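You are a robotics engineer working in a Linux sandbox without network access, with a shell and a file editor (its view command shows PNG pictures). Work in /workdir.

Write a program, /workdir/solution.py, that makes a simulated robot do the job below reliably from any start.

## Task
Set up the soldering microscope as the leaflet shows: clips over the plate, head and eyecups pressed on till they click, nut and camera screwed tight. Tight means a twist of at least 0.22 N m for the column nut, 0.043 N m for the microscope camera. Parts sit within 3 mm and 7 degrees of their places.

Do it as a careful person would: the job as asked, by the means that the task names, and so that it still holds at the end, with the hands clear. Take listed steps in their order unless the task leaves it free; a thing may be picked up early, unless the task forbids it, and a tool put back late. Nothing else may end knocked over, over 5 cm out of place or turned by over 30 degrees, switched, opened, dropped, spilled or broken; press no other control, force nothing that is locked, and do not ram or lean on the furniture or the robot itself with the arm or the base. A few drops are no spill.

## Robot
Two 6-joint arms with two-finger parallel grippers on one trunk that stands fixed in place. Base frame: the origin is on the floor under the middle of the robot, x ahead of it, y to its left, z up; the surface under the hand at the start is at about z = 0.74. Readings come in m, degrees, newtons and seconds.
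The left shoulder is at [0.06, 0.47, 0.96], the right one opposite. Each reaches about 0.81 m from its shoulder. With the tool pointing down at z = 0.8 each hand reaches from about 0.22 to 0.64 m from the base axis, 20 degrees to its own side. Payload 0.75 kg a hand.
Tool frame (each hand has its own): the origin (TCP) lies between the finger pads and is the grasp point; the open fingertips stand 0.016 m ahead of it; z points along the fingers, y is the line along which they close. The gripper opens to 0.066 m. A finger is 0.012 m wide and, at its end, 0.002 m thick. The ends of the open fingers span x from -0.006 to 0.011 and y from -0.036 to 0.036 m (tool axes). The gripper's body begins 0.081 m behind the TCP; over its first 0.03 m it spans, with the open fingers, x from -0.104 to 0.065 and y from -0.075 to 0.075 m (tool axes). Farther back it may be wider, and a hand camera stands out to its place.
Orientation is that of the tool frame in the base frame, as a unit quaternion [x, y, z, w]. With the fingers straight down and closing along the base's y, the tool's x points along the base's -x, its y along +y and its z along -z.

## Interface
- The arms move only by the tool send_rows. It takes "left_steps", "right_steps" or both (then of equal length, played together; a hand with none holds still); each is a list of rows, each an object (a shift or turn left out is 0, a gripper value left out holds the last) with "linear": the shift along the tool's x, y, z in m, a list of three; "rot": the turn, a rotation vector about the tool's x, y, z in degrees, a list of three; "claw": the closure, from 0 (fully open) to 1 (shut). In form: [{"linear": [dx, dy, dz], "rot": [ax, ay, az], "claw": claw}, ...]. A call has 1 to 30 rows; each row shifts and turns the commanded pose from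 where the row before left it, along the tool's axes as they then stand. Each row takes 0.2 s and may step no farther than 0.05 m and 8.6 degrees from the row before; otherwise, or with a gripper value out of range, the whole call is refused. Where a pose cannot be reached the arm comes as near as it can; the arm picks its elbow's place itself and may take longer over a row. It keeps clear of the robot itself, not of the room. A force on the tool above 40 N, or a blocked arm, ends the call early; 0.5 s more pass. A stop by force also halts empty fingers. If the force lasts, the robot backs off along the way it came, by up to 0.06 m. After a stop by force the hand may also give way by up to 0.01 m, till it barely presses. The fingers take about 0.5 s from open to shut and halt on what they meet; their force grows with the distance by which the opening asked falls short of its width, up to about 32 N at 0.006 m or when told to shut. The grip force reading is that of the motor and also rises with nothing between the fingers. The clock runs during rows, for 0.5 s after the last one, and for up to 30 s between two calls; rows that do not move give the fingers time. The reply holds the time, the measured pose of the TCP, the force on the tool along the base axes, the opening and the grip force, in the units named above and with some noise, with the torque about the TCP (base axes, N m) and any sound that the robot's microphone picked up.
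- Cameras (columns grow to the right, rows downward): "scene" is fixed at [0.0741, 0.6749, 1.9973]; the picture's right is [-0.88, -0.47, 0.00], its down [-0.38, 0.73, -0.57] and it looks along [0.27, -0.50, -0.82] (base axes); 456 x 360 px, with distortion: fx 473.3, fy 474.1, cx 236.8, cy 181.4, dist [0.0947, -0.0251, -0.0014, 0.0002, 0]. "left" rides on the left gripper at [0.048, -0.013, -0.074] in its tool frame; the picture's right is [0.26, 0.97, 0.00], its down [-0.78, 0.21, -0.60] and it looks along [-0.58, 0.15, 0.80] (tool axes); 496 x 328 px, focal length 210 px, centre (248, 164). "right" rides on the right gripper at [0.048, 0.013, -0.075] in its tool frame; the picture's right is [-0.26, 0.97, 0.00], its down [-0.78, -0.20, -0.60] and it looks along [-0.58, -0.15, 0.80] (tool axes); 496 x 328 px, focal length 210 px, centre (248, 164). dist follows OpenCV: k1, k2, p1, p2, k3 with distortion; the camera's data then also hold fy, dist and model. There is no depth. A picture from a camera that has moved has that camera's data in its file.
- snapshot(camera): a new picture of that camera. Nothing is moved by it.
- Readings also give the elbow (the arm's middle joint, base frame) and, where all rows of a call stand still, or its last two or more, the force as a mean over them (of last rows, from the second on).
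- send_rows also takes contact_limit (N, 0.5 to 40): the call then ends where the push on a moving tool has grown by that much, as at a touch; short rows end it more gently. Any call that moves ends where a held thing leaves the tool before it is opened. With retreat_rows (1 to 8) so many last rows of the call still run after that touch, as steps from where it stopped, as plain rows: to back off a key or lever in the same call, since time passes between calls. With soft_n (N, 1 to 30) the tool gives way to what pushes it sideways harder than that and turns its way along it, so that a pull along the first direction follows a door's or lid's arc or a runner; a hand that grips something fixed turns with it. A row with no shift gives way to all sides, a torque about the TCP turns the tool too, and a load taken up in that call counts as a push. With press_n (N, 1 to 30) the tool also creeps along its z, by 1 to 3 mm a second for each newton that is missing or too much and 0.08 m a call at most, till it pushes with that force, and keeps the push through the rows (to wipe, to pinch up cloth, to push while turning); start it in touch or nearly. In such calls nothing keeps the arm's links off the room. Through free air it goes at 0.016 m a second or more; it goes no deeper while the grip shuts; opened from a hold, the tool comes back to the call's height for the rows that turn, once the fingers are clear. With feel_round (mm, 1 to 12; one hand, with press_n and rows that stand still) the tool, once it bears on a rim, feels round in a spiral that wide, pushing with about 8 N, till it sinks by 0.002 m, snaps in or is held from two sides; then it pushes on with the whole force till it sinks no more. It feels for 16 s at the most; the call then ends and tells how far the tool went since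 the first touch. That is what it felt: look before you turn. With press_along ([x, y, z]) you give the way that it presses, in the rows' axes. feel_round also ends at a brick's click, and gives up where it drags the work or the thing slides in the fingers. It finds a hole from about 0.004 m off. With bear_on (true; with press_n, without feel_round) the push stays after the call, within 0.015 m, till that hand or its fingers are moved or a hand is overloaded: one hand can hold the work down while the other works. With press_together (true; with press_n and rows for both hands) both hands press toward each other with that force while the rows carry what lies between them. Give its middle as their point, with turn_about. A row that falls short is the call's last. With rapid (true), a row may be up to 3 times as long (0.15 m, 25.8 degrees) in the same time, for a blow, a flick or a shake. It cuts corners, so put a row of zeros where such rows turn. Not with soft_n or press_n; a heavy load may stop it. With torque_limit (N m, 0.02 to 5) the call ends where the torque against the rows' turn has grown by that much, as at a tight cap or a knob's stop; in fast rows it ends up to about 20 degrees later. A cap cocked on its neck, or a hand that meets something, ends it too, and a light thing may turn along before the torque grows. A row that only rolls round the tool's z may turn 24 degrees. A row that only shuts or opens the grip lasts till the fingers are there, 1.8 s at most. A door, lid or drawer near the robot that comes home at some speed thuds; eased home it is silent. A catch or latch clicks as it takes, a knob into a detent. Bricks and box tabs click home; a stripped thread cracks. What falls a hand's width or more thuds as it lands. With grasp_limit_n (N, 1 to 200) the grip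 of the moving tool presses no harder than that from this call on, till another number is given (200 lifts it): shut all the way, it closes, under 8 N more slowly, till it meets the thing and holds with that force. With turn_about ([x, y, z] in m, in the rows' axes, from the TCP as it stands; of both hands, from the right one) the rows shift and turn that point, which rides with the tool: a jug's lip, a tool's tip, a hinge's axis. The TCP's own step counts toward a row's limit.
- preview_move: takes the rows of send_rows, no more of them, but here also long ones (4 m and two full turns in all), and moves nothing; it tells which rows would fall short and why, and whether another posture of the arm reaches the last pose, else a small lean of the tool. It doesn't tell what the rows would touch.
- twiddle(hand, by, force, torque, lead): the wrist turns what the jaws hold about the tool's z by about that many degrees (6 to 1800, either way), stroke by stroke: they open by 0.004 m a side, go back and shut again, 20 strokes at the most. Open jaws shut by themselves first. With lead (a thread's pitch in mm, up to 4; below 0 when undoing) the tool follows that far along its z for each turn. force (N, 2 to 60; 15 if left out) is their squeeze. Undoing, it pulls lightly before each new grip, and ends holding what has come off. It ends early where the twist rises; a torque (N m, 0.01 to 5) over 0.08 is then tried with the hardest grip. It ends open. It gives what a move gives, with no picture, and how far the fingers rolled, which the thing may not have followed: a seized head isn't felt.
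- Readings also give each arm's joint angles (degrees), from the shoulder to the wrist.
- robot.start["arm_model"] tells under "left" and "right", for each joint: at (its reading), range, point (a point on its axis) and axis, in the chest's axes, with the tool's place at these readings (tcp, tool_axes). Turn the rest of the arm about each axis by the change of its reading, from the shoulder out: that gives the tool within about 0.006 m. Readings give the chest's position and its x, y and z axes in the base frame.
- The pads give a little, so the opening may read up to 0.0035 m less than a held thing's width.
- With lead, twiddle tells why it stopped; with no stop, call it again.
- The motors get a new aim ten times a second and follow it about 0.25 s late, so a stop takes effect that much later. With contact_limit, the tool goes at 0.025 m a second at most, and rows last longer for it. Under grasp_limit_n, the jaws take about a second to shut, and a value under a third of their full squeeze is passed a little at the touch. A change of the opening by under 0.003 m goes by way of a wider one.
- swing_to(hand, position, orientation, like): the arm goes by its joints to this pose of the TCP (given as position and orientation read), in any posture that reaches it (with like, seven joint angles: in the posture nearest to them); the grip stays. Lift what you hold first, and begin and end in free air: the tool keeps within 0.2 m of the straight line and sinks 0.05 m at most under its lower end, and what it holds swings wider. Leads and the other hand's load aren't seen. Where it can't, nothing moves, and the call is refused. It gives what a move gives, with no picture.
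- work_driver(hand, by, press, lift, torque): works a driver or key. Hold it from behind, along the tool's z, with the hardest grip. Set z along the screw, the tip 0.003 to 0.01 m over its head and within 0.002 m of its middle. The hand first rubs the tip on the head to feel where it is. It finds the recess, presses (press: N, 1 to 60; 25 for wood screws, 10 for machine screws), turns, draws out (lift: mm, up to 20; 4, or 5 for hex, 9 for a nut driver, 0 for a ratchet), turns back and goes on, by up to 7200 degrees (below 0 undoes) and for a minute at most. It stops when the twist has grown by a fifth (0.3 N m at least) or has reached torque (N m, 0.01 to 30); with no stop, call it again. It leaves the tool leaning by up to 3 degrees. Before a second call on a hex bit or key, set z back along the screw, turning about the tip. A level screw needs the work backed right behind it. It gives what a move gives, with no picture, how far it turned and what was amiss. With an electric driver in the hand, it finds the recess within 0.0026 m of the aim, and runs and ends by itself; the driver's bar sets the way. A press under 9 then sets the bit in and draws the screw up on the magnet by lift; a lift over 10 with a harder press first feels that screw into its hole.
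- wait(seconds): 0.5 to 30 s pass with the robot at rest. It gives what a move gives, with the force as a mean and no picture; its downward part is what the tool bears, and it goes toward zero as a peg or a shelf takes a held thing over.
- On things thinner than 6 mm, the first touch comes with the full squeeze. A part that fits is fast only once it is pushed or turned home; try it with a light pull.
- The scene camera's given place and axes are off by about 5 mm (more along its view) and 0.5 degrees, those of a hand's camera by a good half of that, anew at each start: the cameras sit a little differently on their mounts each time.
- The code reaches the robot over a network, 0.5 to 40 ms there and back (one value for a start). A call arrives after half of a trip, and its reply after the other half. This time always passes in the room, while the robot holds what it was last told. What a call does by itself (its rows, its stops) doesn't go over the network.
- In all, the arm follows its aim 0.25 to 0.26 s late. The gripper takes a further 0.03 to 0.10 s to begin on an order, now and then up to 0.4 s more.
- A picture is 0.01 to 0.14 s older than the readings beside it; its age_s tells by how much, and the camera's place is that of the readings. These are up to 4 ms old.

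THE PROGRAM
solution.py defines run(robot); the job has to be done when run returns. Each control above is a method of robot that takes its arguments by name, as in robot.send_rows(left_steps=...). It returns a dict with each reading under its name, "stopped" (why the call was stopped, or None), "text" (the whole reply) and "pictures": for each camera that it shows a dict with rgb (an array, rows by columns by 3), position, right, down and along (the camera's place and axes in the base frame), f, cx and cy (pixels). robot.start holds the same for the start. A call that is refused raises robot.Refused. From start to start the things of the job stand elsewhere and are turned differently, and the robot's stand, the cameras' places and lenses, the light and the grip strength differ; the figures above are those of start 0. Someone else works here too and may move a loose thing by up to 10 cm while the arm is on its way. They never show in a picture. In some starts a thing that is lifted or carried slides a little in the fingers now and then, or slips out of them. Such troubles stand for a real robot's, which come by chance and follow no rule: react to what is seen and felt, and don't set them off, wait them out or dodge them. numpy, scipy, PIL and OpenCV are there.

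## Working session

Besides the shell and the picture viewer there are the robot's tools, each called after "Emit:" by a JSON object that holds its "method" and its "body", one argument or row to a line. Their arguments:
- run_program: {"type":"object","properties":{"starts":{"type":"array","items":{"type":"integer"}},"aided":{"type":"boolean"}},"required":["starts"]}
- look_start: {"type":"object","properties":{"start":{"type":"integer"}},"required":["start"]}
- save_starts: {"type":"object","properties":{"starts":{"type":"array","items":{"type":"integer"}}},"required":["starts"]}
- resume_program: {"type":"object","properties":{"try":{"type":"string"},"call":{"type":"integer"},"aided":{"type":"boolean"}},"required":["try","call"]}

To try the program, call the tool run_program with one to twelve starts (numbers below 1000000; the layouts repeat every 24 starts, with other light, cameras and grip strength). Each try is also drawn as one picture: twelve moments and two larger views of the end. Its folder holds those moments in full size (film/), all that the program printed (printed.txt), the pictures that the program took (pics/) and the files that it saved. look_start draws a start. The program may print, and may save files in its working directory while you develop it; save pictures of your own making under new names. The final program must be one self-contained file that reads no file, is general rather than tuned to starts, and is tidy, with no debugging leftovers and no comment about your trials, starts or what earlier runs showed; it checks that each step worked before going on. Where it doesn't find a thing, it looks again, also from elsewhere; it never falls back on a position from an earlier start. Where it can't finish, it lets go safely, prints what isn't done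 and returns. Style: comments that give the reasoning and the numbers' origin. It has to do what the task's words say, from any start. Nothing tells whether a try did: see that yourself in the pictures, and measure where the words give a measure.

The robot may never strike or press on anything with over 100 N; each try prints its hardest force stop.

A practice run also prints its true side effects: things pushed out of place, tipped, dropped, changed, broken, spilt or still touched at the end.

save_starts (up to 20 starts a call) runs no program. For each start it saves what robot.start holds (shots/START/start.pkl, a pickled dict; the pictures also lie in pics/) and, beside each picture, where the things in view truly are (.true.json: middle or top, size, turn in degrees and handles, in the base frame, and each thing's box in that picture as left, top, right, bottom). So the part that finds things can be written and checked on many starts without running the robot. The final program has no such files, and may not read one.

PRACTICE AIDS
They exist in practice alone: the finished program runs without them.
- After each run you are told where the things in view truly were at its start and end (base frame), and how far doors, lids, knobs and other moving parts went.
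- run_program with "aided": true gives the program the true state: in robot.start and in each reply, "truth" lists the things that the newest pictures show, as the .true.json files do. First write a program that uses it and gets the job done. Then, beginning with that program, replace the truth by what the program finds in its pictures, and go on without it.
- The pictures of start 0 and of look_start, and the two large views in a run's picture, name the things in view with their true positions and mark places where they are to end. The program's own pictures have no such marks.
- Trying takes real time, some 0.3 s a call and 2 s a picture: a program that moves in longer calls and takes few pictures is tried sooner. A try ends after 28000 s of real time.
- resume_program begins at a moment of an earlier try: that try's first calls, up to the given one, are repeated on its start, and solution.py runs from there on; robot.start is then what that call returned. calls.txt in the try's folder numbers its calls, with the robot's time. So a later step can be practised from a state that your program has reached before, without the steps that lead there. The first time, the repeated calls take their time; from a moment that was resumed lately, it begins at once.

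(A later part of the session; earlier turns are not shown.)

View /workdir/v/a.png

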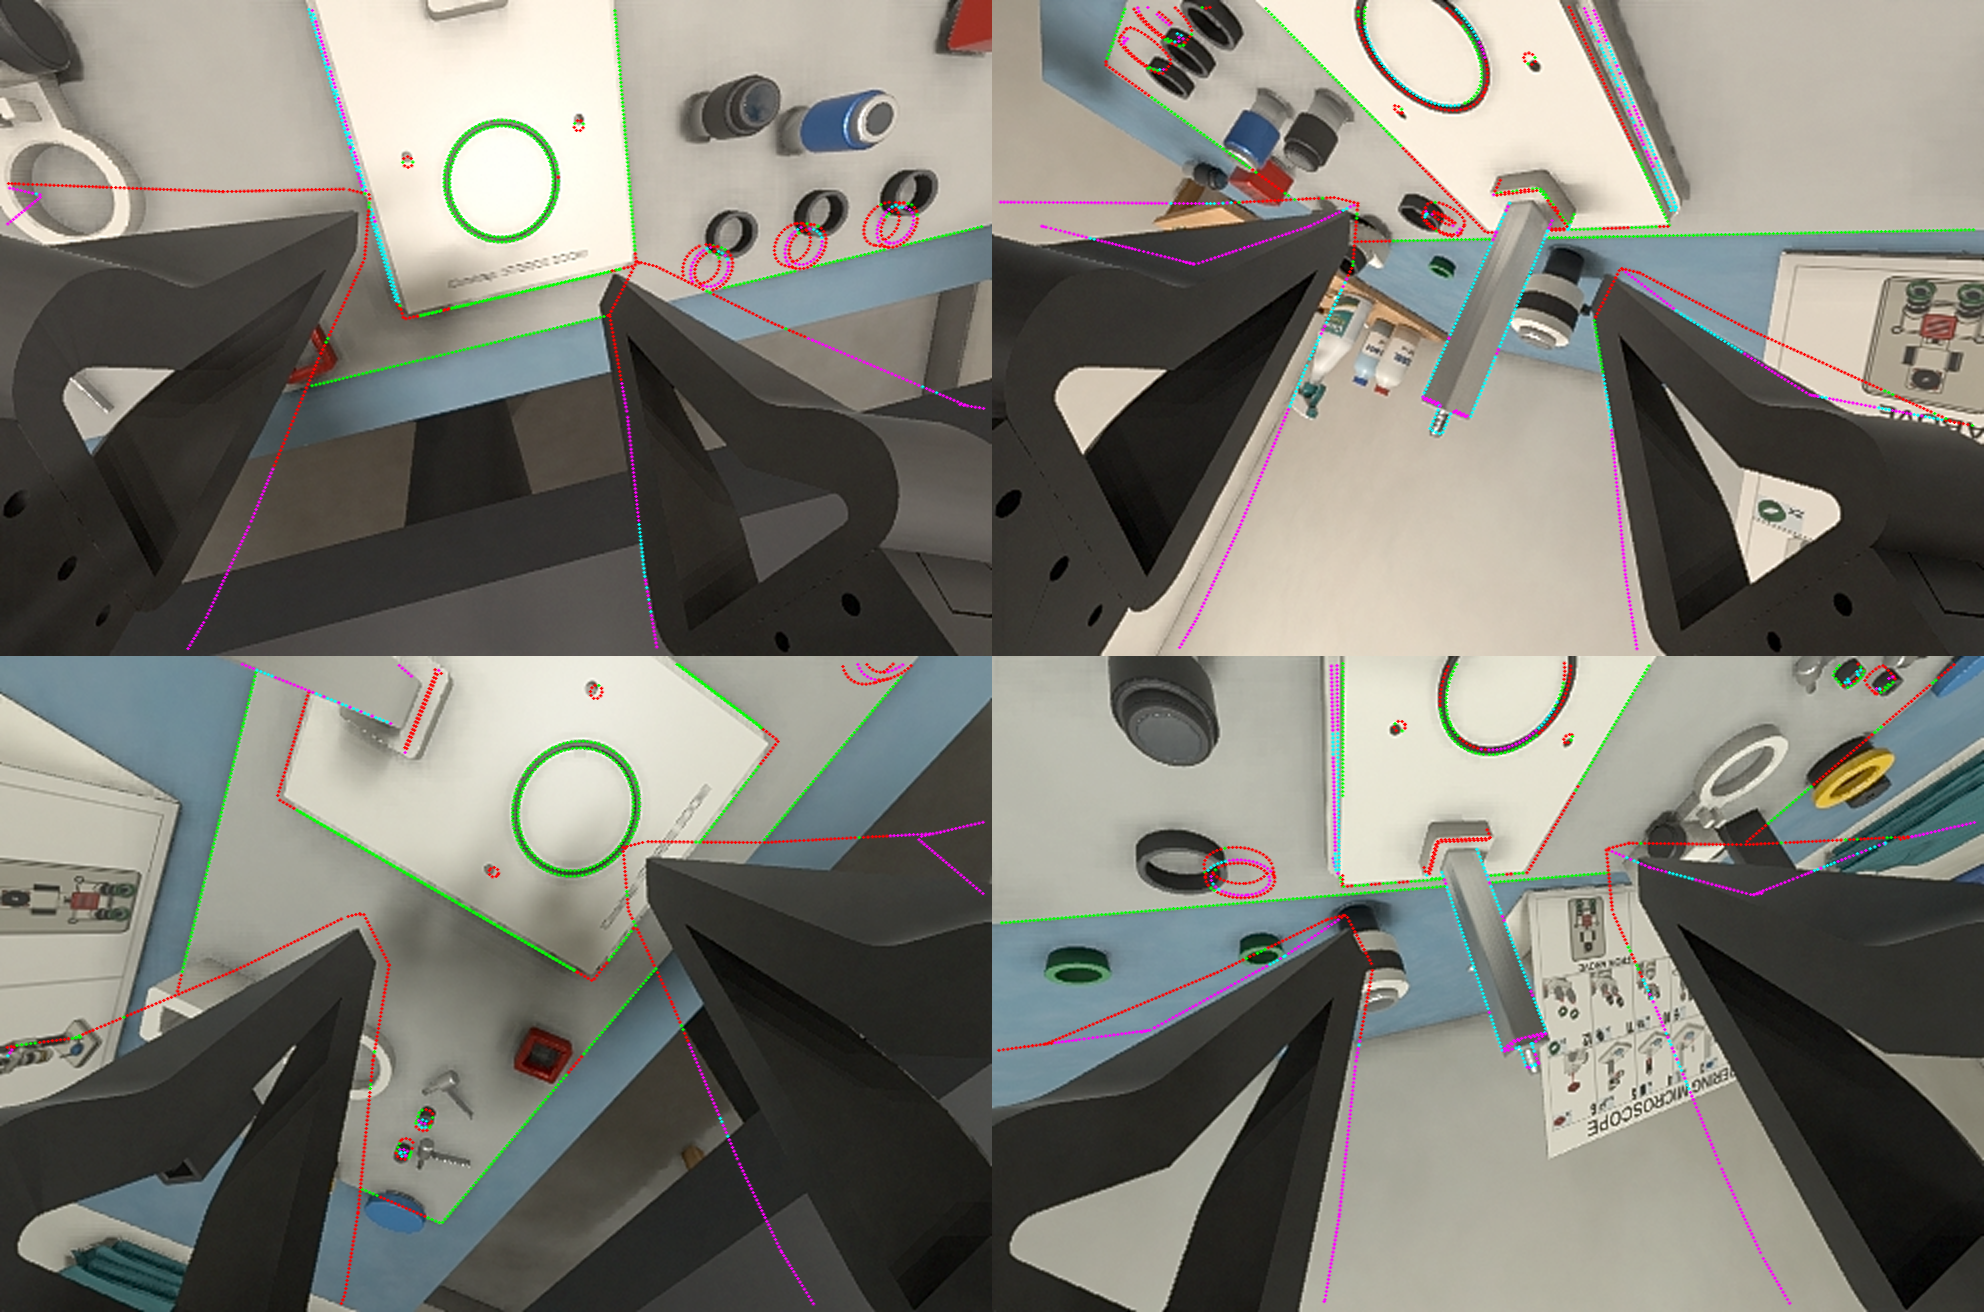

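```bash
cd /workdir; ls -la . src runs; cat src/a_geom.py src/b_kin.py
```

```text
.:
total 140
drwxr-xr-x  8 agent agent  4096 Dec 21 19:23 .
drwxr-xr-x 22 root  root   4096 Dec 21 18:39 ..
-rw-r--r--  1 agent agent  1480 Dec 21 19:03 an.py
-rw-r--r--  1 agent agent  1851 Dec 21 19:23 ba0.py
-rw-r--r--  1 agent agent   890 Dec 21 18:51 chk_kin.py
-rw-r--r--  1 agent agent   851 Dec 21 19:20 crops.py
-rw-r--r--  1 agent agent   938 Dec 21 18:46 e1.py
-rw-r--r--  1 agent agent   738 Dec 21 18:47 e2.py
-rw-r--r--  1 agent agent   827 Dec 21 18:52 e3.py
-rw-r--r--  1 agent agent   956 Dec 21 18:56 e4.py
-rw-r--r--  1 agent agent   435 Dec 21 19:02 e5.py
-rw-r--r--  1 agent agent   411 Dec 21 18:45 geo.py
-rw-r--r--  1 agent agent  1858 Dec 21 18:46 lib0.py
-rw-r--r--  1 agent agent  2473 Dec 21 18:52 lib1.py
drwxr-xr-x  2 agent agent  4096 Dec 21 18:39 pics
-rw-r--r--  1 agent agent  1210 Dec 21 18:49 rect.py
drwxr-xr-x 12 agent agent  4096 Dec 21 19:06 runs
-rw-r--r--  1 agent agent  4834 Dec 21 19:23 shapes_t.py
drwxr-xr-x 26 agent agent  4096 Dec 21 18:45 shots
-rw-r--r--  1 agent agent 29614 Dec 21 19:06 solution.py
drwxr-xr-x  2 agent agent  4096 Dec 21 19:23 src
drwxr-xr-x  3 agent agent  4096 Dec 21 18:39 start0
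-rw-r--r--  1 agent agent   726 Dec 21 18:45 tr.py
drwxr-xr-x  2 agent agent  4096 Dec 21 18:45 v
-rw-r--r--  1 agent agent   404 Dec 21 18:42 view.py
-rw-r--r--  1 agent agent  4647 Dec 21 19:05 views.py

runs:
total 48
drwxr-xr-x 12 agent agent 4096 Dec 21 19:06 .
drwxr-xr-x  8 agent agent 4096 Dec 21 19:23 ..
drwxr-xr-x  3 agent agent 4096 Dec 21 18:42 002_start1
drwxr-xr-x  4 agent agent 4096 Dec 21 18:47 004_start0
drwxr-xr-x  4 agent agent 4096 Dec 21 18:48 005_start0
drwxr-xr-x  4 agent agent 4096 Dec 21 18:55 006_start0
drwxr-xr-x  4 agent agent 4096 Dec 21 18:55 006_start1
drwxr-xr-x  4 agent agent 4096 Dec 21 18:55 006_start2
drwxr-xr-x  4 agent agent 4096 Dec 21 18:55 006_start3
drwxr-xr-x  4 agent agent 4096 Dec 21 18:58 007_start0
drwxr-xr-x  4 agent agent 4096 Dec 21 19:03 008_start0
drwxr-xr-x  4 agent agent 4096 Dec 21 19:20 009_start0

src:
total 40
drwxr-xr-x 2 agent agent  4096 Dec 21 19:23 .
drwxr-xr-x 8 agent agent  4096 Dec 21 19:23 ..
-rw-r--r-- 1 agent agent  1984 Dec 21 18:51 a_geom.py
-rw-r--r-- 1 agent agent  3962 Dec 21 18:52 b_kin.py
-rw-r--r-- 1 agent agent  7348 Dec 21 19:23 c_mesh.py
-rw-r--r-- 1 agent agent 15427 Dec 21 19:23 e_vision.py
import itertools
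import time

import cv2
import numpy as np
from scipy.spatial.transform import Rotation

MM = 0.001
DEG = np.pi / 180
EX, EY, EZ = np.eye(3)


# ---------------------------------------------------------------- rigid motions

def unit(v):
    v = np.asarray(v, float)
    return v / (np.linalg.norm(v, axis=-1, keepdims=True) + 1e-12)


def rot(vec):
    """Rotation matrix of a rotation vector in radians."""
    return cv2.Rodrigues(np.asarray(vec, float).reshape(3, 1))[0]


def rotvec(R):
    return Rotation.from_matrix(R).as_rotvec()


def pose(R=None, p=(0, 0, 0)):
    T = np.eye(4)
    if R is not None:
        T[:3, :3] = R
    T[:3, 3] = p
    return T


def shift(x=0.0, y=0.0, z=0.0):
    return pose(None, (x, y, z))


def turn(axis, degrees):
    return pose(rot(np.asarray(axis, float) * degrees * DEG))


def inv(T):
    return pose(T[:3, :3].T, -T[:3, :3].T @ T[:3, 3])


def apply(T, points):
    return np.asarray(points) @ T[:3, :3].T + T[:3, 3]


def moved(T, by):
    """T carried along a vector of the outer frame."""
    return pose(T[:3, :3], T[:3, 3] + by)


def twist(T, step):
    """T shifted by step[:3] and turned about its own origin by step[3:], both in outer axes."""
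    return pose(rot(step[3:]) @ T[:3, :3], T[:3, 3] + step[:3])


def difference(A, B):
    """The step for which twist(B, step) is A."""
    return np.r_[A[:3, 3] - B[:3, 3], rotvec(A[:3, :3] @ B[:3, :3].T)]


def angle_between(a, b):
    return np.degrees(np.arccos(np.clip(np.dot(unit(a), unit(b)), -1, 1)))


def wrap(degrees, period=360.0):
    return (degrees + period / 2) % period - period / 2


def align(a, b):
    """The least rotation that takes direction a to direction b."""
    a, b = unit(a), unit(b)
    axis = np.cross(a, b)
    if np.linalg.norm(axis) < 1e-9:
        axis = np.cross(a, EX if abs(a[0]) < 0.9 else EY)
    return rot(unit(axis) * np.arccos(np.clip(a @ b, -1, 1)))


def heading(v):
    return np.degrees(np.arctan2(v[1], v[0]))


# ---------------------------------------------------------------- the arms' geometry

class Chain:
    """One arm as six turning joints. Angles are radians about +z, +y, +y, +z, +y, +z of the
    arm stretched upward, in which posture the tool's axes are those of the base."""

    AXES = np.array([EZ, EY, EY, EZ, EY, EZ])
    MOVING = [0, 1, 3, 4, 5, 6]                 # the readings' third joint is a dummy

    def __init__(self, model, chest):
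        points = np.array(model["point"], float)[self.MOVING]
        axes = unit(np.array(model["axis"], float)[self.MOVING])
        at = np.array(model["at"], float)[self.MOVING] * DEG
        undo, self.points, self.signs = np.eye(4), np.zeros((6, 3)), np.zeros(6)
        for j in range(6):
            self.points[j] = apply(undo, points[j]) + chest
            self.signs[j] = np.sign(undo[:3, :3] @ axes[j] @ self.AXES[j])
            R = rot(-axes[j] * at[j])
            undo = undo @ pose(R, points[j] - R @ points[j])
        self.tcp = apply(undo, model["tcp"]) + chest
        self.shoulder = self.points[1].copy()
        self.points[:, 1] = self.tcp[1] = self.shoulder[1]
        self.points[3:, 0] = self.tcp[0] = self.points[2, 0]
        self.limits = np.sort(np.array(model["range"], float)[self.MOVING] * DEG * self.signs[:, None])
        upper = self.points[2] - self.shoulder
        self.upper, self.crank = np.linalg.norm(upper), np.arctan2(upper[0], upper[2])
        self.fore = self.points[4, 2] - self.points[2, 2]
        self.hand = self.tcp[2] - self.points[4, 2]

    def frames(self, q):
        """The tool's pose, and each joint's point and axis."""
        T, points, axes = np.eye(4), np.zeros((6, 3)), np.zeros((6, 3))
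        for j in range(6):
            points[j], axes[j] = apply(T, self.points[j]), T[:3, :3] @ self.AXES[j]
            R = rot(self.AXES[j] * q[j])
            T = T @ pose(R, self.points[j] - R @ self.points[j])
        return T @ pose(None, self.tcp), points, axes

    def forward(self, q):
        return self.frames(q)[0]

    def jacobian(self, q):
        T, points, axes = self.frames(q)
        return np.vstack([np.cross(axes, T[:3, 3] - points).T, axes.T])

    def solve_all(self, T):
        """Elbow-up angles for poses (..., 4, 4), for both wrist postures: (..., 2, 6), NaN out of reach."""
        w = T[..., :3, 3] - self.hand * T[..., :3, 2] - self.shoulder
        waist, out, far = np.arctan2(w[..., 1], w[..., 0]), np.hypot(w[..., 0], w[..., 1]), np.linalg.norm(w, axis=-1)
        with np.errstate(invalid="ignore"):
            bend = np.arccos((far ** 2 - self.upper ** 2 - self.fore ** 2) / (2 * self.upper * self.fore))
        lift = np.arctan2(out, w[..., 2]) - np.arctan2(self.fore * np.sin(bend), self.upper + self.fore * np.cos(bend))
        c, s, cp, sp = np.cos(waist), np.sin(waist), np.cos(lift + bend), np.sin(lift + bend)
        fore = np.stack([np.stack([c * cp, s * cp, -sp], -1), np.stack([-s, c, 0 * c], -1),
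                         np.stack([c * sp, s * sp, cp], -1)], -2)
        M = fore @ T[..., :3, :3]
        pitch = np.arccos(np.clip(M[..., 2, 2], -1, 1))
        return np.stack([np.stack([waist, lift - self.crank, bend + self.crank,
                                   np.arctan2(k * M[..., 1, 2], k * M[..., 0, 2]), k * pitch,
                                   np.arctan2(k * M[..., 2, 1], -k * M[..., 2, 0])], -1) for k in (1, -1)], -2)

    def solve(self, T, near):
        """The angles for one pose that lie nearest to the given ones, or None."""
        both = self.solve_all(T)
        if np.isnan(both).any():
            return None
        return both[np.abs(both - near).sum(1).argmin()]

    def room(self, q):
        """Degrees left to the nearest joint stop; a stretched elbow counts as one."""
        gap = np.minimum(q - self.limits[:, 0], self.limits[:, 1] - q).min(-1)
        return np.nan_to_num(np.degrees(np.minimum(gap, q[..., 2] - self.crank - 8 * DEG)), nan=-99)
```

```bash
cd /workdir; cat src/c_mesh.py src/e_vision.py
```

```text
# ---------------------------------------------------------------- shapes

# Colours as the hand cameras show a face that looks up, and a fourth number that is 1
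# for bare metal and glass, whose brightness depends on what they mirror.
WHITE, GREY, TABLE_BLUE = (205, 203, 195, 0), (150, 148, 142, 0), (85, 120, 145, 0)
BLACK, HOLE, BROWN, FINGER = (52, 52, 52, 0), (75, 73, 70, 0), (70, 52, 36, 0), (30, 30, 30, 0)
RED, YELLOW, GREEN = (190, 42, 34, 0), (220, 170, 40, 0), (52, 118, 68, 0)
BLUE, NAVY = (48, 108, 168, 0), (42, 92, 175, 0)
STEEL, GLASS = (170, 168, 165, 1), (62, 66, 72, 1)


class Solid:
    """A skin over a stack of outlines (rings, points, 3), given in mm. The stack runs outward along
    the underside, up the outside and inward over the top; each ring colours the band after it."""

    def __init__(self, rings, colours, is_round=False, at=None):
        at = np.eye(4) if at is None else at
        rings = np.asarray(rings, float) * MM
        m, n = rings.shape[:2]
        index = np.arange(m * n).reshape(m, n)
        beside = np.roll(index, -1, 1)
        self.vertices = apply(at, rings.reshape(-1, 3))
        self.quads = np.stack([index[:-1], beside[:-1], beside[1:], index[1:]], -1).reshape(-1, 4)
        self.colours = np.repeat(np.array(colours[:m - 1], float), n, 0)
        face = index[:-1]
        along = np.stack([index[:-1], index[1:], face, np.roll(face, 1, 1)], -1)
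        around = np.stack([index[:-1], beside[:-1], face, np.roll(face, 1, 0)], -1)
        closed = np.allclose(rings[0], rings[-1])
        self.edges = np.vstack([along.reshape(-1, 4), around[0 if closed else 1:].reshape(-1, 4)])
        low, high = rings.min((0, 1)), rings.max((0, 1))
        self.hull = (at @ pose(None, (low + high) / 2), (high - low) / 2, is_round)


def lathe(profile, at=None, sides=40):
    """A turned solid from (radius, height, colour) rows."""
    a = np.arange(sides) * 2 * np.pi / sides
    return Solid([np.c_[r * np.cos(a), r * np.sin(a), np.full(sides, z)] for r, z, _ in profile],
                 [row[-1] for row in profile], True, at)


def prism(profile, at=None):
    """A solid of rectangular section from (half x, half y, corner radius, height, colour) rows."""
    arc = np.linspace(0, 90, 5) if any(row[2] for row in profile) else np.zeros(1)
    a = (np.arange(4)[:, None] * 90 + arc).ravel() * DEG
    sx, sy = np.repeat([1, -1, -1, 1], len(arc)), np.repeat([1, 1, -1, -1], len(arc))
    return Solid([np.c_[sx * (x - c) + c * np.cos(a), sy * (y - c) + c * np.sin(a), np.full(len(a), z)]
                  for x, y, c, z, _ in profile], [row[-1] for row in profile], False, at)


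def at(x=0.0, y=0.0, z=0.0):
    """A shift given in mm."""
    return shift(x * MM, y * MM, z * MM)


def block(x, y, low, high, colour, where=None, corner=0.0, bevel=0.0):
    """A box of half sizes x and y, its upper edges bevelled."""
    top = [(x - bevel, y - bevel, max(corner - bevel, 0), high, colour)] if bevel else []
    return prism([(0, 0, 0, low, colour), (x, y, corner, low, colour), (x, y, corner, high - bevel, colour)]
                 + top + [(0, 0, 0, high, colour)], where)


def rod(radius, low, high, colour, where=None, bevel=0.0, sides=40):
    top = [(radius - bevel, high, colour)] if bevel else []
    return lathe([(0, low, colour), (radius, low, colour), (radius, high - bevel, colour)]
                 + top + [(0, high, colour)], where, sides)


def tube(inner, outer, low, high, colour, where=None, lead=0.0):
    """A round tube, its bore widened at the top by a lead-in."""
    mouth = [(inner + lead, high, colour)] if lead else []
    return lathe([(inner, low, colour), (outer, low, colour), (outer, high, colour)]
                 + mouth + [(inner, high - lead, colour), (inner, low, colour)], where)


def sleeve(inner, outer, high, colour, corner, bevel, lead, where=None):
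    """A square tube with rounded outer edges and a lead-in at both ends."""
    rows = [(inner + lead, 0.1, 0), (outer - bevel, corner - bevel, 0), (outer, corner, bevel),
            (outer, corner, high - bevel), (outer - bevel, corner - bevel, high), (inner + lead, 0.1, high),
            (inner, 0.1, high - lead), (inner, 0.1, lead), (inner + lead, 0.1, 0)]
    return prism([(half, half, c, z, colour) for half, c, z in rows], where)


class Shape:
    """Several solids as one mesh, with the edges that a picture can show."""

    def __init__(self, *solids):
        first_vertex = np.cumsum([0] + [len(s.vertices) for s in solids])
        first_face = np.cumsum([0] + [len(s.quads) for s in solids])
        self.vertices = np.vstack([s.vertices for s in solids])
        self.quads = np.vstack([s.quads + v for s, v in zip(solids, first_vertex)])
        self.colours = np.vstack([s.colours for s in solids])
        self.hulls = [s.hull for s in solids]
        corners = self.vertices[self.quads]
        doubled = np.cross(corners[:, 2] - corners[:, 0], corners[:, 3] - corners[:, 1])
        self.areas = np.linalg.norm(doubled, axis=1) / 2
        self.normals = doubled / (2 * self.areas[:, None] + 1e-20)
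        edges = np.vstack([s.edges + [v, v, f, f] for s, v, f in zip(solids, first_vertex, first_face)])
        # Edges are cut into pieces of 8 mm at most, so that those outside a picture drop out.
        cuts = np.ceil(np.linalg.norm(self.vertices[edges[:, 0]] - self.vertices[edges[:, 1]], axis=1) / (8 * MM))
        owner, count = spread(cuts.astype(int))
        self.edges = edges[owner]
        self.spans = np.c_[count, count + 1] / cuts[owner, None]
        a, b = self.edges[:, 2], self.edges[:, 3]
        self.sharp = (((self.normals[a] * self.normals[b]).sum(1) < np.cos(32 * DEG))
                      | (self.colours[a] != self.colours[b]).any(1))
        self.middle = (self.vertices.min(0) + self.vertices.max(0)) / 2
        self.radius = np.linalg.norm(self.vertices - self.middle, axis=1).max()

    def surface(self, count):
        """Points spread evenly over the skin, with their faces."""
        rng = np.random.default_rng(0)
        faces = np.searchsorted(np.cumsum(self.areas), (np.arange(count) + 0.5) / count * self.areas.sum())
        c, (u, v) = self.vertices[self.quads[faces]], rng.random((2, count, 1))
        return (c[:, 0] * (1 - u) + c[:, 1] * u) * (1 - v) + (c[:, 3] * (1 - u) + c[:, 2] * u) * v, faces

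    def distance(self, points):
        """Distance from points (own axes) to the boxes and cylinders around the solids; below 0 inside."""
        best = np.full(len(points), np.inf)
        for T, half, is_round in self.hulls:
            p = np.abs((points - T[:3, 3]) @ T[:3, :3])
            d = np.c_[np.hypot(p[:, 0], p[:, 1]) - half[0], p[:, 2] - half[2]] if is_round else p - half
            best = np.minimum(best, np.linalg.norm(np.maximum(d, 0), axis=1) + np.minimum(d.max(1), 0))
        return best


def spread(counts):
    """For items that each repeat so many times: the item and the running number of each repeat."""
    owner = np.repeat(np.arange(len(counts)), counts)
    return owner, np.arange(len(owner)) - np.repeat(np.cumsum(counts) - counts, counts)


class Thing:
    """A shape at a pose."""

    def __init__(self, shape, T, name=""):
        self.shape, self.T, self.name = shape, T, name

    @property
    def middle(self):
        return apply(self.T, self.shape.middle)


# ---------------------------------------------------------------- fitting shapes to pictures

class View:
    """A picture without distortion and the camera's pose. `near` holds what rides with the
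    camera (fingers, a held part), at poses in the camera's axes."""

    def __init__(self, picture):
        self.f = float(picture["f"])
        self.centre = np.array([picture["cx"], picture["cy"]], float) - 0.5   # pixel middles at whole numbers
        rgb = np.ascontiguousarray(picture["rgb"])
        if picture.get("dist") is not None:
            K = np.array([[self.f, 0, self.centre[0]], [0, self.f, self.centre[1]], [0, 0, 1]])
            lens = K.copy()
            lens[1, 1] = picture.get("fy", self.f)
            rgb = cv2.undistort(rgb, lens, np.array(picture["dist"], float), None, K)
        self.rgb = rgb
        self.size = np.array(rgb.shape[1::-1])
        axes = np.array([picture["right"], picture["down"], picture["along"]], float).T
        self.T = pose(Rotation.from_matrix(axes).as_matrix(), picture["position"])
        self.near, self.prior, self.info = [], self.T.copy(), None

    def smooth(self, sigma):
        return cv2.GaussianBlur(self.rgb.astype(np.float32), (0, 0), sigma)

    def pixels(self, local):
        return local[..., :2] / np.maximum(local[..., 2:], 1e-4) * self.f + self.centre

    def project(self, points):
        return self.pixels(apply(inv(self.T), points))

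    def rays(self, uv):
        return np.concatenate([(uv - self.centre) / self.f, np.ones(uv.shape[:-1] + (1,))], -1)

    def inside(self, uv, border=2):
        return ((uv >= border) & (uv <= self.size - 1 - border)).all(-1)

    def placed(self, things):
        """Each thing in sight, with its pose in the camera's axes."""
        back = inv(self.T)
        listed = [(t, back @ t.T) for t in things if t not in self.near] + [(t, t.T) for t in self.near]
        cone = np.arctan(np.linalg.norm(self.size) / 2 / self.f)
        middles = np.array([apply(M, t.shape.middle) for t, M in listed]).reshape(-1, 3)
        off = np.hypot(middles[:, 0], middles[:, 1]) * np.cos(cone) - middles[:, 2] * np.sin(cone)
        return [pair for pair, o in zip(listed, off) if o < pair[0].shape.radius]


def lookup(image, uv):
    flat = uv.reshape(-1, 2).astype(np.float32)
    width = 1024                                # remap takes no more than 32767 rows or columns
    grid = np.resize(flat, (len(flat) // width + 1, width, 2)) if len(flat) else np.zeros((1, 1, 2), np.float32)
    out = cv2.remap(image, grid, None, cv2.INTER_LINEAR, borderMode=cv2.BORDER_REPLICATE)
    return out.reshape((-1,) + image.shape[2:])[:len(flat)].reshape(uv.shape[:-1] + image.shape[2:])


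def shade(colours, upward):
    """The room's light comes from above: sides show about 0.7 of a top's brightness."""
    lit = np.array(colours, float)
    lit[..., :3] *= (0.68 + np.where(upward > 0, 0.32, 0.2) * upward)[..., None]
    return lit


def cast(view, placed, uv):
    """What each pixel should show: depth, shaded colour and the index into `placed` (-1: nothing known)."""
    depth, colour, which = np.full(len(uv), np.inf), np.zeros((len(uv), 4)), np.full(len(uv), -1)
    if not len(uv) or not placed:
        return depth, colour, which
    low, high = uv.min(0), uv.max(0)
    gathered = []
    for k, (thing, M) in enumerate(placed):
        shape = thing.shape
        middle = apply(M, shape.middle)
        if middle[2] > 1.5 * shape.radius:
            span = 2 * view.f * shape.radius / (middle[2] - shape.radius)
            if (view.pixels(middle) + span < low).any() or (view.pixels(middle) - span > high).any():
                continue
        normals, vertices = shape.normals @ M[:3, :3].T, apply(M, shape.vertices)
        front = (normals * vertices[shape.quads[:, 0]]).sum(1) < 0
        gathered.append((vertices[shape.quads[front]], normals[front], shape.colours[front], np.full(front.sum(), k)))
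    if not gathered:
        return depth, colour, which
    corners, normals, colours, owner = (np.concatenate(part) for part in zip(*gathered))
    # Faces and pixels meet in cells of 4 px, so that each face is tried on few pixels only.
    flat = view.pixels(corners)
    first = np.floor((np.maximum(flat.min(1), low) - low) / 4).astype(int)
    last = np.floor((np.minimum(flat.max(1), high) - low) / 4).astype(int)
    cell = ((uv - low) // 4).astype(int)
    columns, rows = cell.max(0) + 1
    key = cell[:, 1] * columns + cell[:, 0]
    order = np.argsort(key)
    starts = np.searchsorted(key[order], np.arange(columns * rows + 1))
    usable = (last >= first).all(1) & (corners[..., 2].max(1) > 0.005)
    face, row = spread(np.where(usable, last[:, 1] - first[:, 1] + 1, 0))
    begin = starts[(first[face, 1] + row) * columns + first[face, 0]]
    run, step = spread(starts[(first[face, 1] + row) * columns + last[face, 0] + 1] - begin)
    face, pixel = face[run], order[begin[run] + step]
    rays, sides = view.rays(uv), np.cross(corners, np.roll(corners, -1, 1))
    for side in range(4):
        within = np.einsum("ij,ij->i", sides[face, side], rays[pixel]) <= 1e-14
        face, pixel = face[within], pixel[within]
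    far = (normals * corners[:, 0]).sum(1)[face] / (np.einsum("ij,ij->i", normals[face], rays[pixel]) - 1e-15)
    order = np.argsort(-far)
    order = order[far[order] > 0]
    face, pixel = face[order], pixel[order]
    depth[pixel], which[pixel] = far[order], owner[face]
    colour[pixel] = shade(colours[face], normals[face] @ view.T[2, :3])
    return depth, colour, which


class Outline:
    """Points on the visible edges of some things, with the step in colour expected across each."""

    def __init__(self, view, things, wanted, spacing=2.5, most=450):
        placed = view.placed(things)
        parts = [(np.zeros((0, 3)), np.zeros((0, 3)), np.zeros(0, int), np.zeros(0, int), np.zeros((0, 3)))]
        for k, (thing, M) in enumerate(placed):
            if thing in wanted:
                points, tangents, source = self.along_edges(view, thing.shape, M, spacing, most)
                parts.append((points, tangents, np.full(len(points), k), np.full(len(points), wanted.index(thing)), source))
        points, tangents, own, owner, source = (np.concatenate(part) for part in zip(*parts))
        uv = view.pixels(points)
        way = unit(view.pixels(points + 1e-4 * tangents) - uv)
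        normal = np.c_[way[:, 1], -way[:, 0]]
        depth, colour, which = cast(view, placed, np.vstack([uv, uv + 1.2 * normal, uv - 1.2 * normal]))
        depth, colour, which = depth.reshape(3, -1), colour.reshape(3, -1, 4), which.reshape(3, -1)
        unknown = (which[1:] < 0).any(0)
        step = (colour[1, :, :3] - colour[2, :, :3]) / (colour[1:, :, :3].mean((0, 2)) + 25)[:, None]
        size = np.linalg.norm(step, axis=1) / np.sqrt(3)
        shiny = colour[1:, :, 3].any(0)
        # Something nearer right beside an edge would be taken for it.
        crowded = ((depth[1:] < points[:, 2] - 12 * MM) & (which[1:] != own)).any(0)
        keep = ((depth[0] > points[:, 2] - 1.5 * MM) & view.inside(uv, 3) & ~crowded & (which[1:] == own).any(0)
                & ((size > 0.08) | unknown | (shiny & (which[1] != which[2]))))
        self.sure = (~unknown & (size > np.where(shiny, 0.5, 0.25)))[keep]
        self.size = np.where(unknown, 0.3, size)[keep]
        self.points, self.tangents, self.uv, self.normal = points[keep], tangents[keep], uv[keep], normal[keep]
        self.step, self.owner, self.source = unit(step[keep]), owner[keep], source[keep]

    @staticmethod
    def along_edges(view, shape, M, spacing, most):
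        vertices = apply(M, shape.vertices)
        front = ((shape.normals @ M[:3, :3].T) * vertices[shape.quads[:, 0]]).sum(1) < 0
        a, b = front[shape.edges[:, 2]], front[shape.edges[:, 3]]
        shown = (a != b) | (shape.sharp & a)
        edges, spans = shape.edges[shown], shape.spans[shown]
        start, way = vertices[edges[:, 0]], vertices[edges[:, 1]] - vertices[edges[:, 0]]
        ends = start[:, None] + way[:, None] * spans[..., None]
        uv = view.pixels(ends)
        length = np.linalg.norm(uv[:, 1] - uv[:, 0], axis=1) * ((ends[..., 2] > 0.015).all(1) & view.inside(uv).any(1))
        total = np.r_[0, np.cumsum(length)]
        marks = np.arange(spacing / 2, total[-1], max(spacing, total[-1] / (3 * most)))
        piece = np.searchsorted(total, marks) - 1
        u = spans[piece, 0] + (marks - total[piece]) / length[piece] * (spans[piece, 1] - spans[piece, 0])
        return start[piece] + way[piece] * u[:, None], unit(way[piece]), np.c_[edges[piece, :2], u]

    def response(self, change, level):
        """How much a change of colour per pixel (..., points, 3) looks like the expected edge."""
        change = change / (level[..., None] + 25) / np.sqrt(3)
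        return np.where(self.sure, (change * self.step).sum(-1), np.linalg.norm(change, axis=-1))

    def search(self, view, reach):
        """The three best edges across each point: their offsets in px and how credible each is."""
        s = np.arange(-reach - 1, reach + 1.1, 0.5)
        line = self.uv + s[:, None, None] * self.normal
        side = np.c_[-self.normal[:, 1], self.normal[:, 0]]
        image = view.smooth(0.6)
        profile = sum(lookup(image, line + k * side) for k in (-1, 0, 1)) / 3
        r = self.response(profile[2:] - profile[:-2], profile[np.abs(s) < 2.1].mean((0, 2)))
        before, here, after = r[:-2], r[1:-1], r[2:]
        # A sharp step spreads over about two pixels; weak ones must still stand out of the grain.
        full = np.clip(0.3 * self.size, 0.07, 0.25)
        credit = np.clip((here - 0.018) / full, 0, 1.5) * (here >= before) * (here > after)
        credit *= view.inside(line[2:-2], 1)
        offsets = s[2:-2, None] + 0.25 * (after - before) / np.maximum(2 * here - before - after, 1e-6)
        best = np.argsort(-credit, axis=0)[:3]
        credit = np.take_along_axis(credit, best, 0)
        return np.where(credit > 0, np.take_along_axis(offsets, best, 0), 0).T, credit.T

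    def slopes(self, view):
        """Pixels across the edge for each metre that a point moves, in the camera's axes."""
        x, y, z = self.points.T
        across = self.normal * view.f / z[:, None]
        return np.c_[across, -(across[:, 0] * x + across[:, 1] * y) / z]


def information(T, shift_mm, turn_deg):
    """Inverse covariance of a pose that is known this well along and about the axes of T."""
    info = np.zeros((6, 6))
    for k, sigma in enumerate((np.ones(3) * shift_mm * MM, np.ones(3) * turn_deg * DEG)):
        info[3 * k:3 * k + 3, 3 * k:3 * k + 3] = T[:3, :3] @ np.diag(sigma ** -2.0) @ T[:3, :3].T
    return info


EDGE_SIGMA = 1.2        # px; well above the scatter of 0.3, since neighbouring points err together


def fit(views, things, loose, marks=(), reaches=(6, 3, 2)):
    """Moves the things in `loose` (thing: information on its present pose) and each camera that has
    `info` until the edges of `loose` and `marks` lie on the pictures' edges.
    Returns for each of those things the share of its edge points found and their number."""
    wanted = list(loose) + [t for t in marks if t not in loose]
    unknowns = list(loose) + [v for v in views if v.info is not None]
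    priors = [(t.T.copy(), loose[t]) for t in loose] + [(v.prior, v.info) for v in unknowns[len(loose):]]
    count = 6 * len(unknowns)
    for reach in reaches:
        blocks = []
        for view in views:
            outline = Outline(view, things, wanted)
            offsets, credit = outline.search(view, reach)
            slopes, J = outline.slopes(view), np.zeros((len(offsets), count))
            for k, thing in enumerate(wanted):
                own, riding = outline.owner == k, thing in view.near
                frame = np.eye(4) if riding else view.T
                g, X = slopes[own] @ frame[:3, :3].T, apply(frame, outline.points[own])
                if thing in loose:
                    J[own, 6 * k:6 * k + 6] = np.c_[g, np.cross(X - thing.T[:3, 3], g)]
                if view.info is not None and not riding:
                    j = 6 * unknowns.index(view)
                    J[own, j:j + 6] = -np.c_[g, np.cross(X - view.T[:3, 3], g)]
            blocks.append((J, offsets, credit, np.where(outline.sure, 1.0, 0.4), outline.owner))
        J, offsets, credit, trust, owner = (np.concatenate(part) for part in zip(*blocks))
        held, pull, step = np.zeros((count, count)), np.zeros(count), np.zeros(count)
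        for k, (unknown, (T, info)) in enumerate(zip(unknowns, priors)):
            held[6 * k:6 * k + 6, 6 * k:6 * k + 6] = info
            pull[6 * k:6 * k + 6] = info @ difference(T, unknown.T)
        # Each point is shared among its candidate edges and "no edge"; the sharing narrows step by step.
        for sigma in np.geomspace(reach / 2, max(0.5, reach / 6), 7) if count else ():
            like = credit * np.exp(-0.5 * ((offsets - (J @ step)[:, None]) / sigma) ** 2)
            total = like.sum(1) + 1e-9
            weight = trust * total / (total + 0.25) / EDGE_SIGMA ** 2
            aim = (like * offsets).sum(1) / total
            step = np.linalg.solve(J.T @ (J * weight[:, None]) + held, J.T @ (weight * aim) + pull)
        for k, unknown in enumerate(unknowns):
            unknown.T = twist(unknown.T, step[6 * k:6 * k + 6])
    found = (np.minimum(2 * credit, 1) * (np.abs(offsets - (J @ step)[:, None]) < 0.9)).max(1)
    if count:
        spread_of = np.linalg.inv(J.T @ (J * weight[:, None]) + held)
        for k, unknown in enumerate(unknowns):
            unknown.covariance = spread_of[6 * k:6 * k + 6, 6 * k:6 * k + 6]
    return {thing: ((trust * found)[owner == k].sum() / (trust[owner == k].sum() + 3), int((owner == k).sum()))
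            for k, thing in enumerate(wanted)}


def edge_scores(view, outline, motions, blur=1.3):
    """How well an outline lies on edges after each of many rigid motions in the camera's axes."""
    image = view.smooth(blur)
    across, down = (cv2.Sobel(image, cv2.CV_32F, 1 - k, k, scale=1 / 8) for k in (0, 1))
    level, trust = image.mean(2), np.where(outline.sure, 1.0, 0.4)
    full = np.clip(0.3 * outline.size, 0.07, 0.25) / blur
    scores = []
    for M in np.array_split(motions, len(motions) * len(trust) // 150000 + 1):
        uv = view.pixels(outline.points @ M[:, :3, :3].transpose(0, 2, 1) + M[:, None, :3, 3])
        change = lookup(across, uv) * outline.normal[:, :1] + lookup(down, uv) * outline.normal[:, 1:]
        r = np.clip(outline.response(change, lookup(level, uv)) / full, -0.5, 1) * view.inside(uv)
        scores.append(r @ trust / (trust.sum() + 3))
    return np.concatenate(scores)


def aim_camera(view, things, marks, degrees):
    """Turns a camera that may point wrong by this much so that the marks fall on the picture's edges."""
    for span, step, blur in ((degrees, 1.0, 2.5), (1.5, 0.5, 1.5)):
        outline = Outline(view, things, list(marks), spacing=6, most=70)
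        line = np.arange(-span, span + 0.01, step)
        turns = np.array(list(itertools.product(line, line, np.arange(-span, span + 0.01, 2 * step)))) * DEG
        motions = np.tile(np.eye(4), (len(turns), 1, 1))
        motions[:, :3, :3] = Rotation.from_rotvec(turns).as_matrix()
        scores = edge_scores(view, outline, motions, blur)
        view.T = view.T @ inv(motions[scores.argmax()])
    return scores.max()
```

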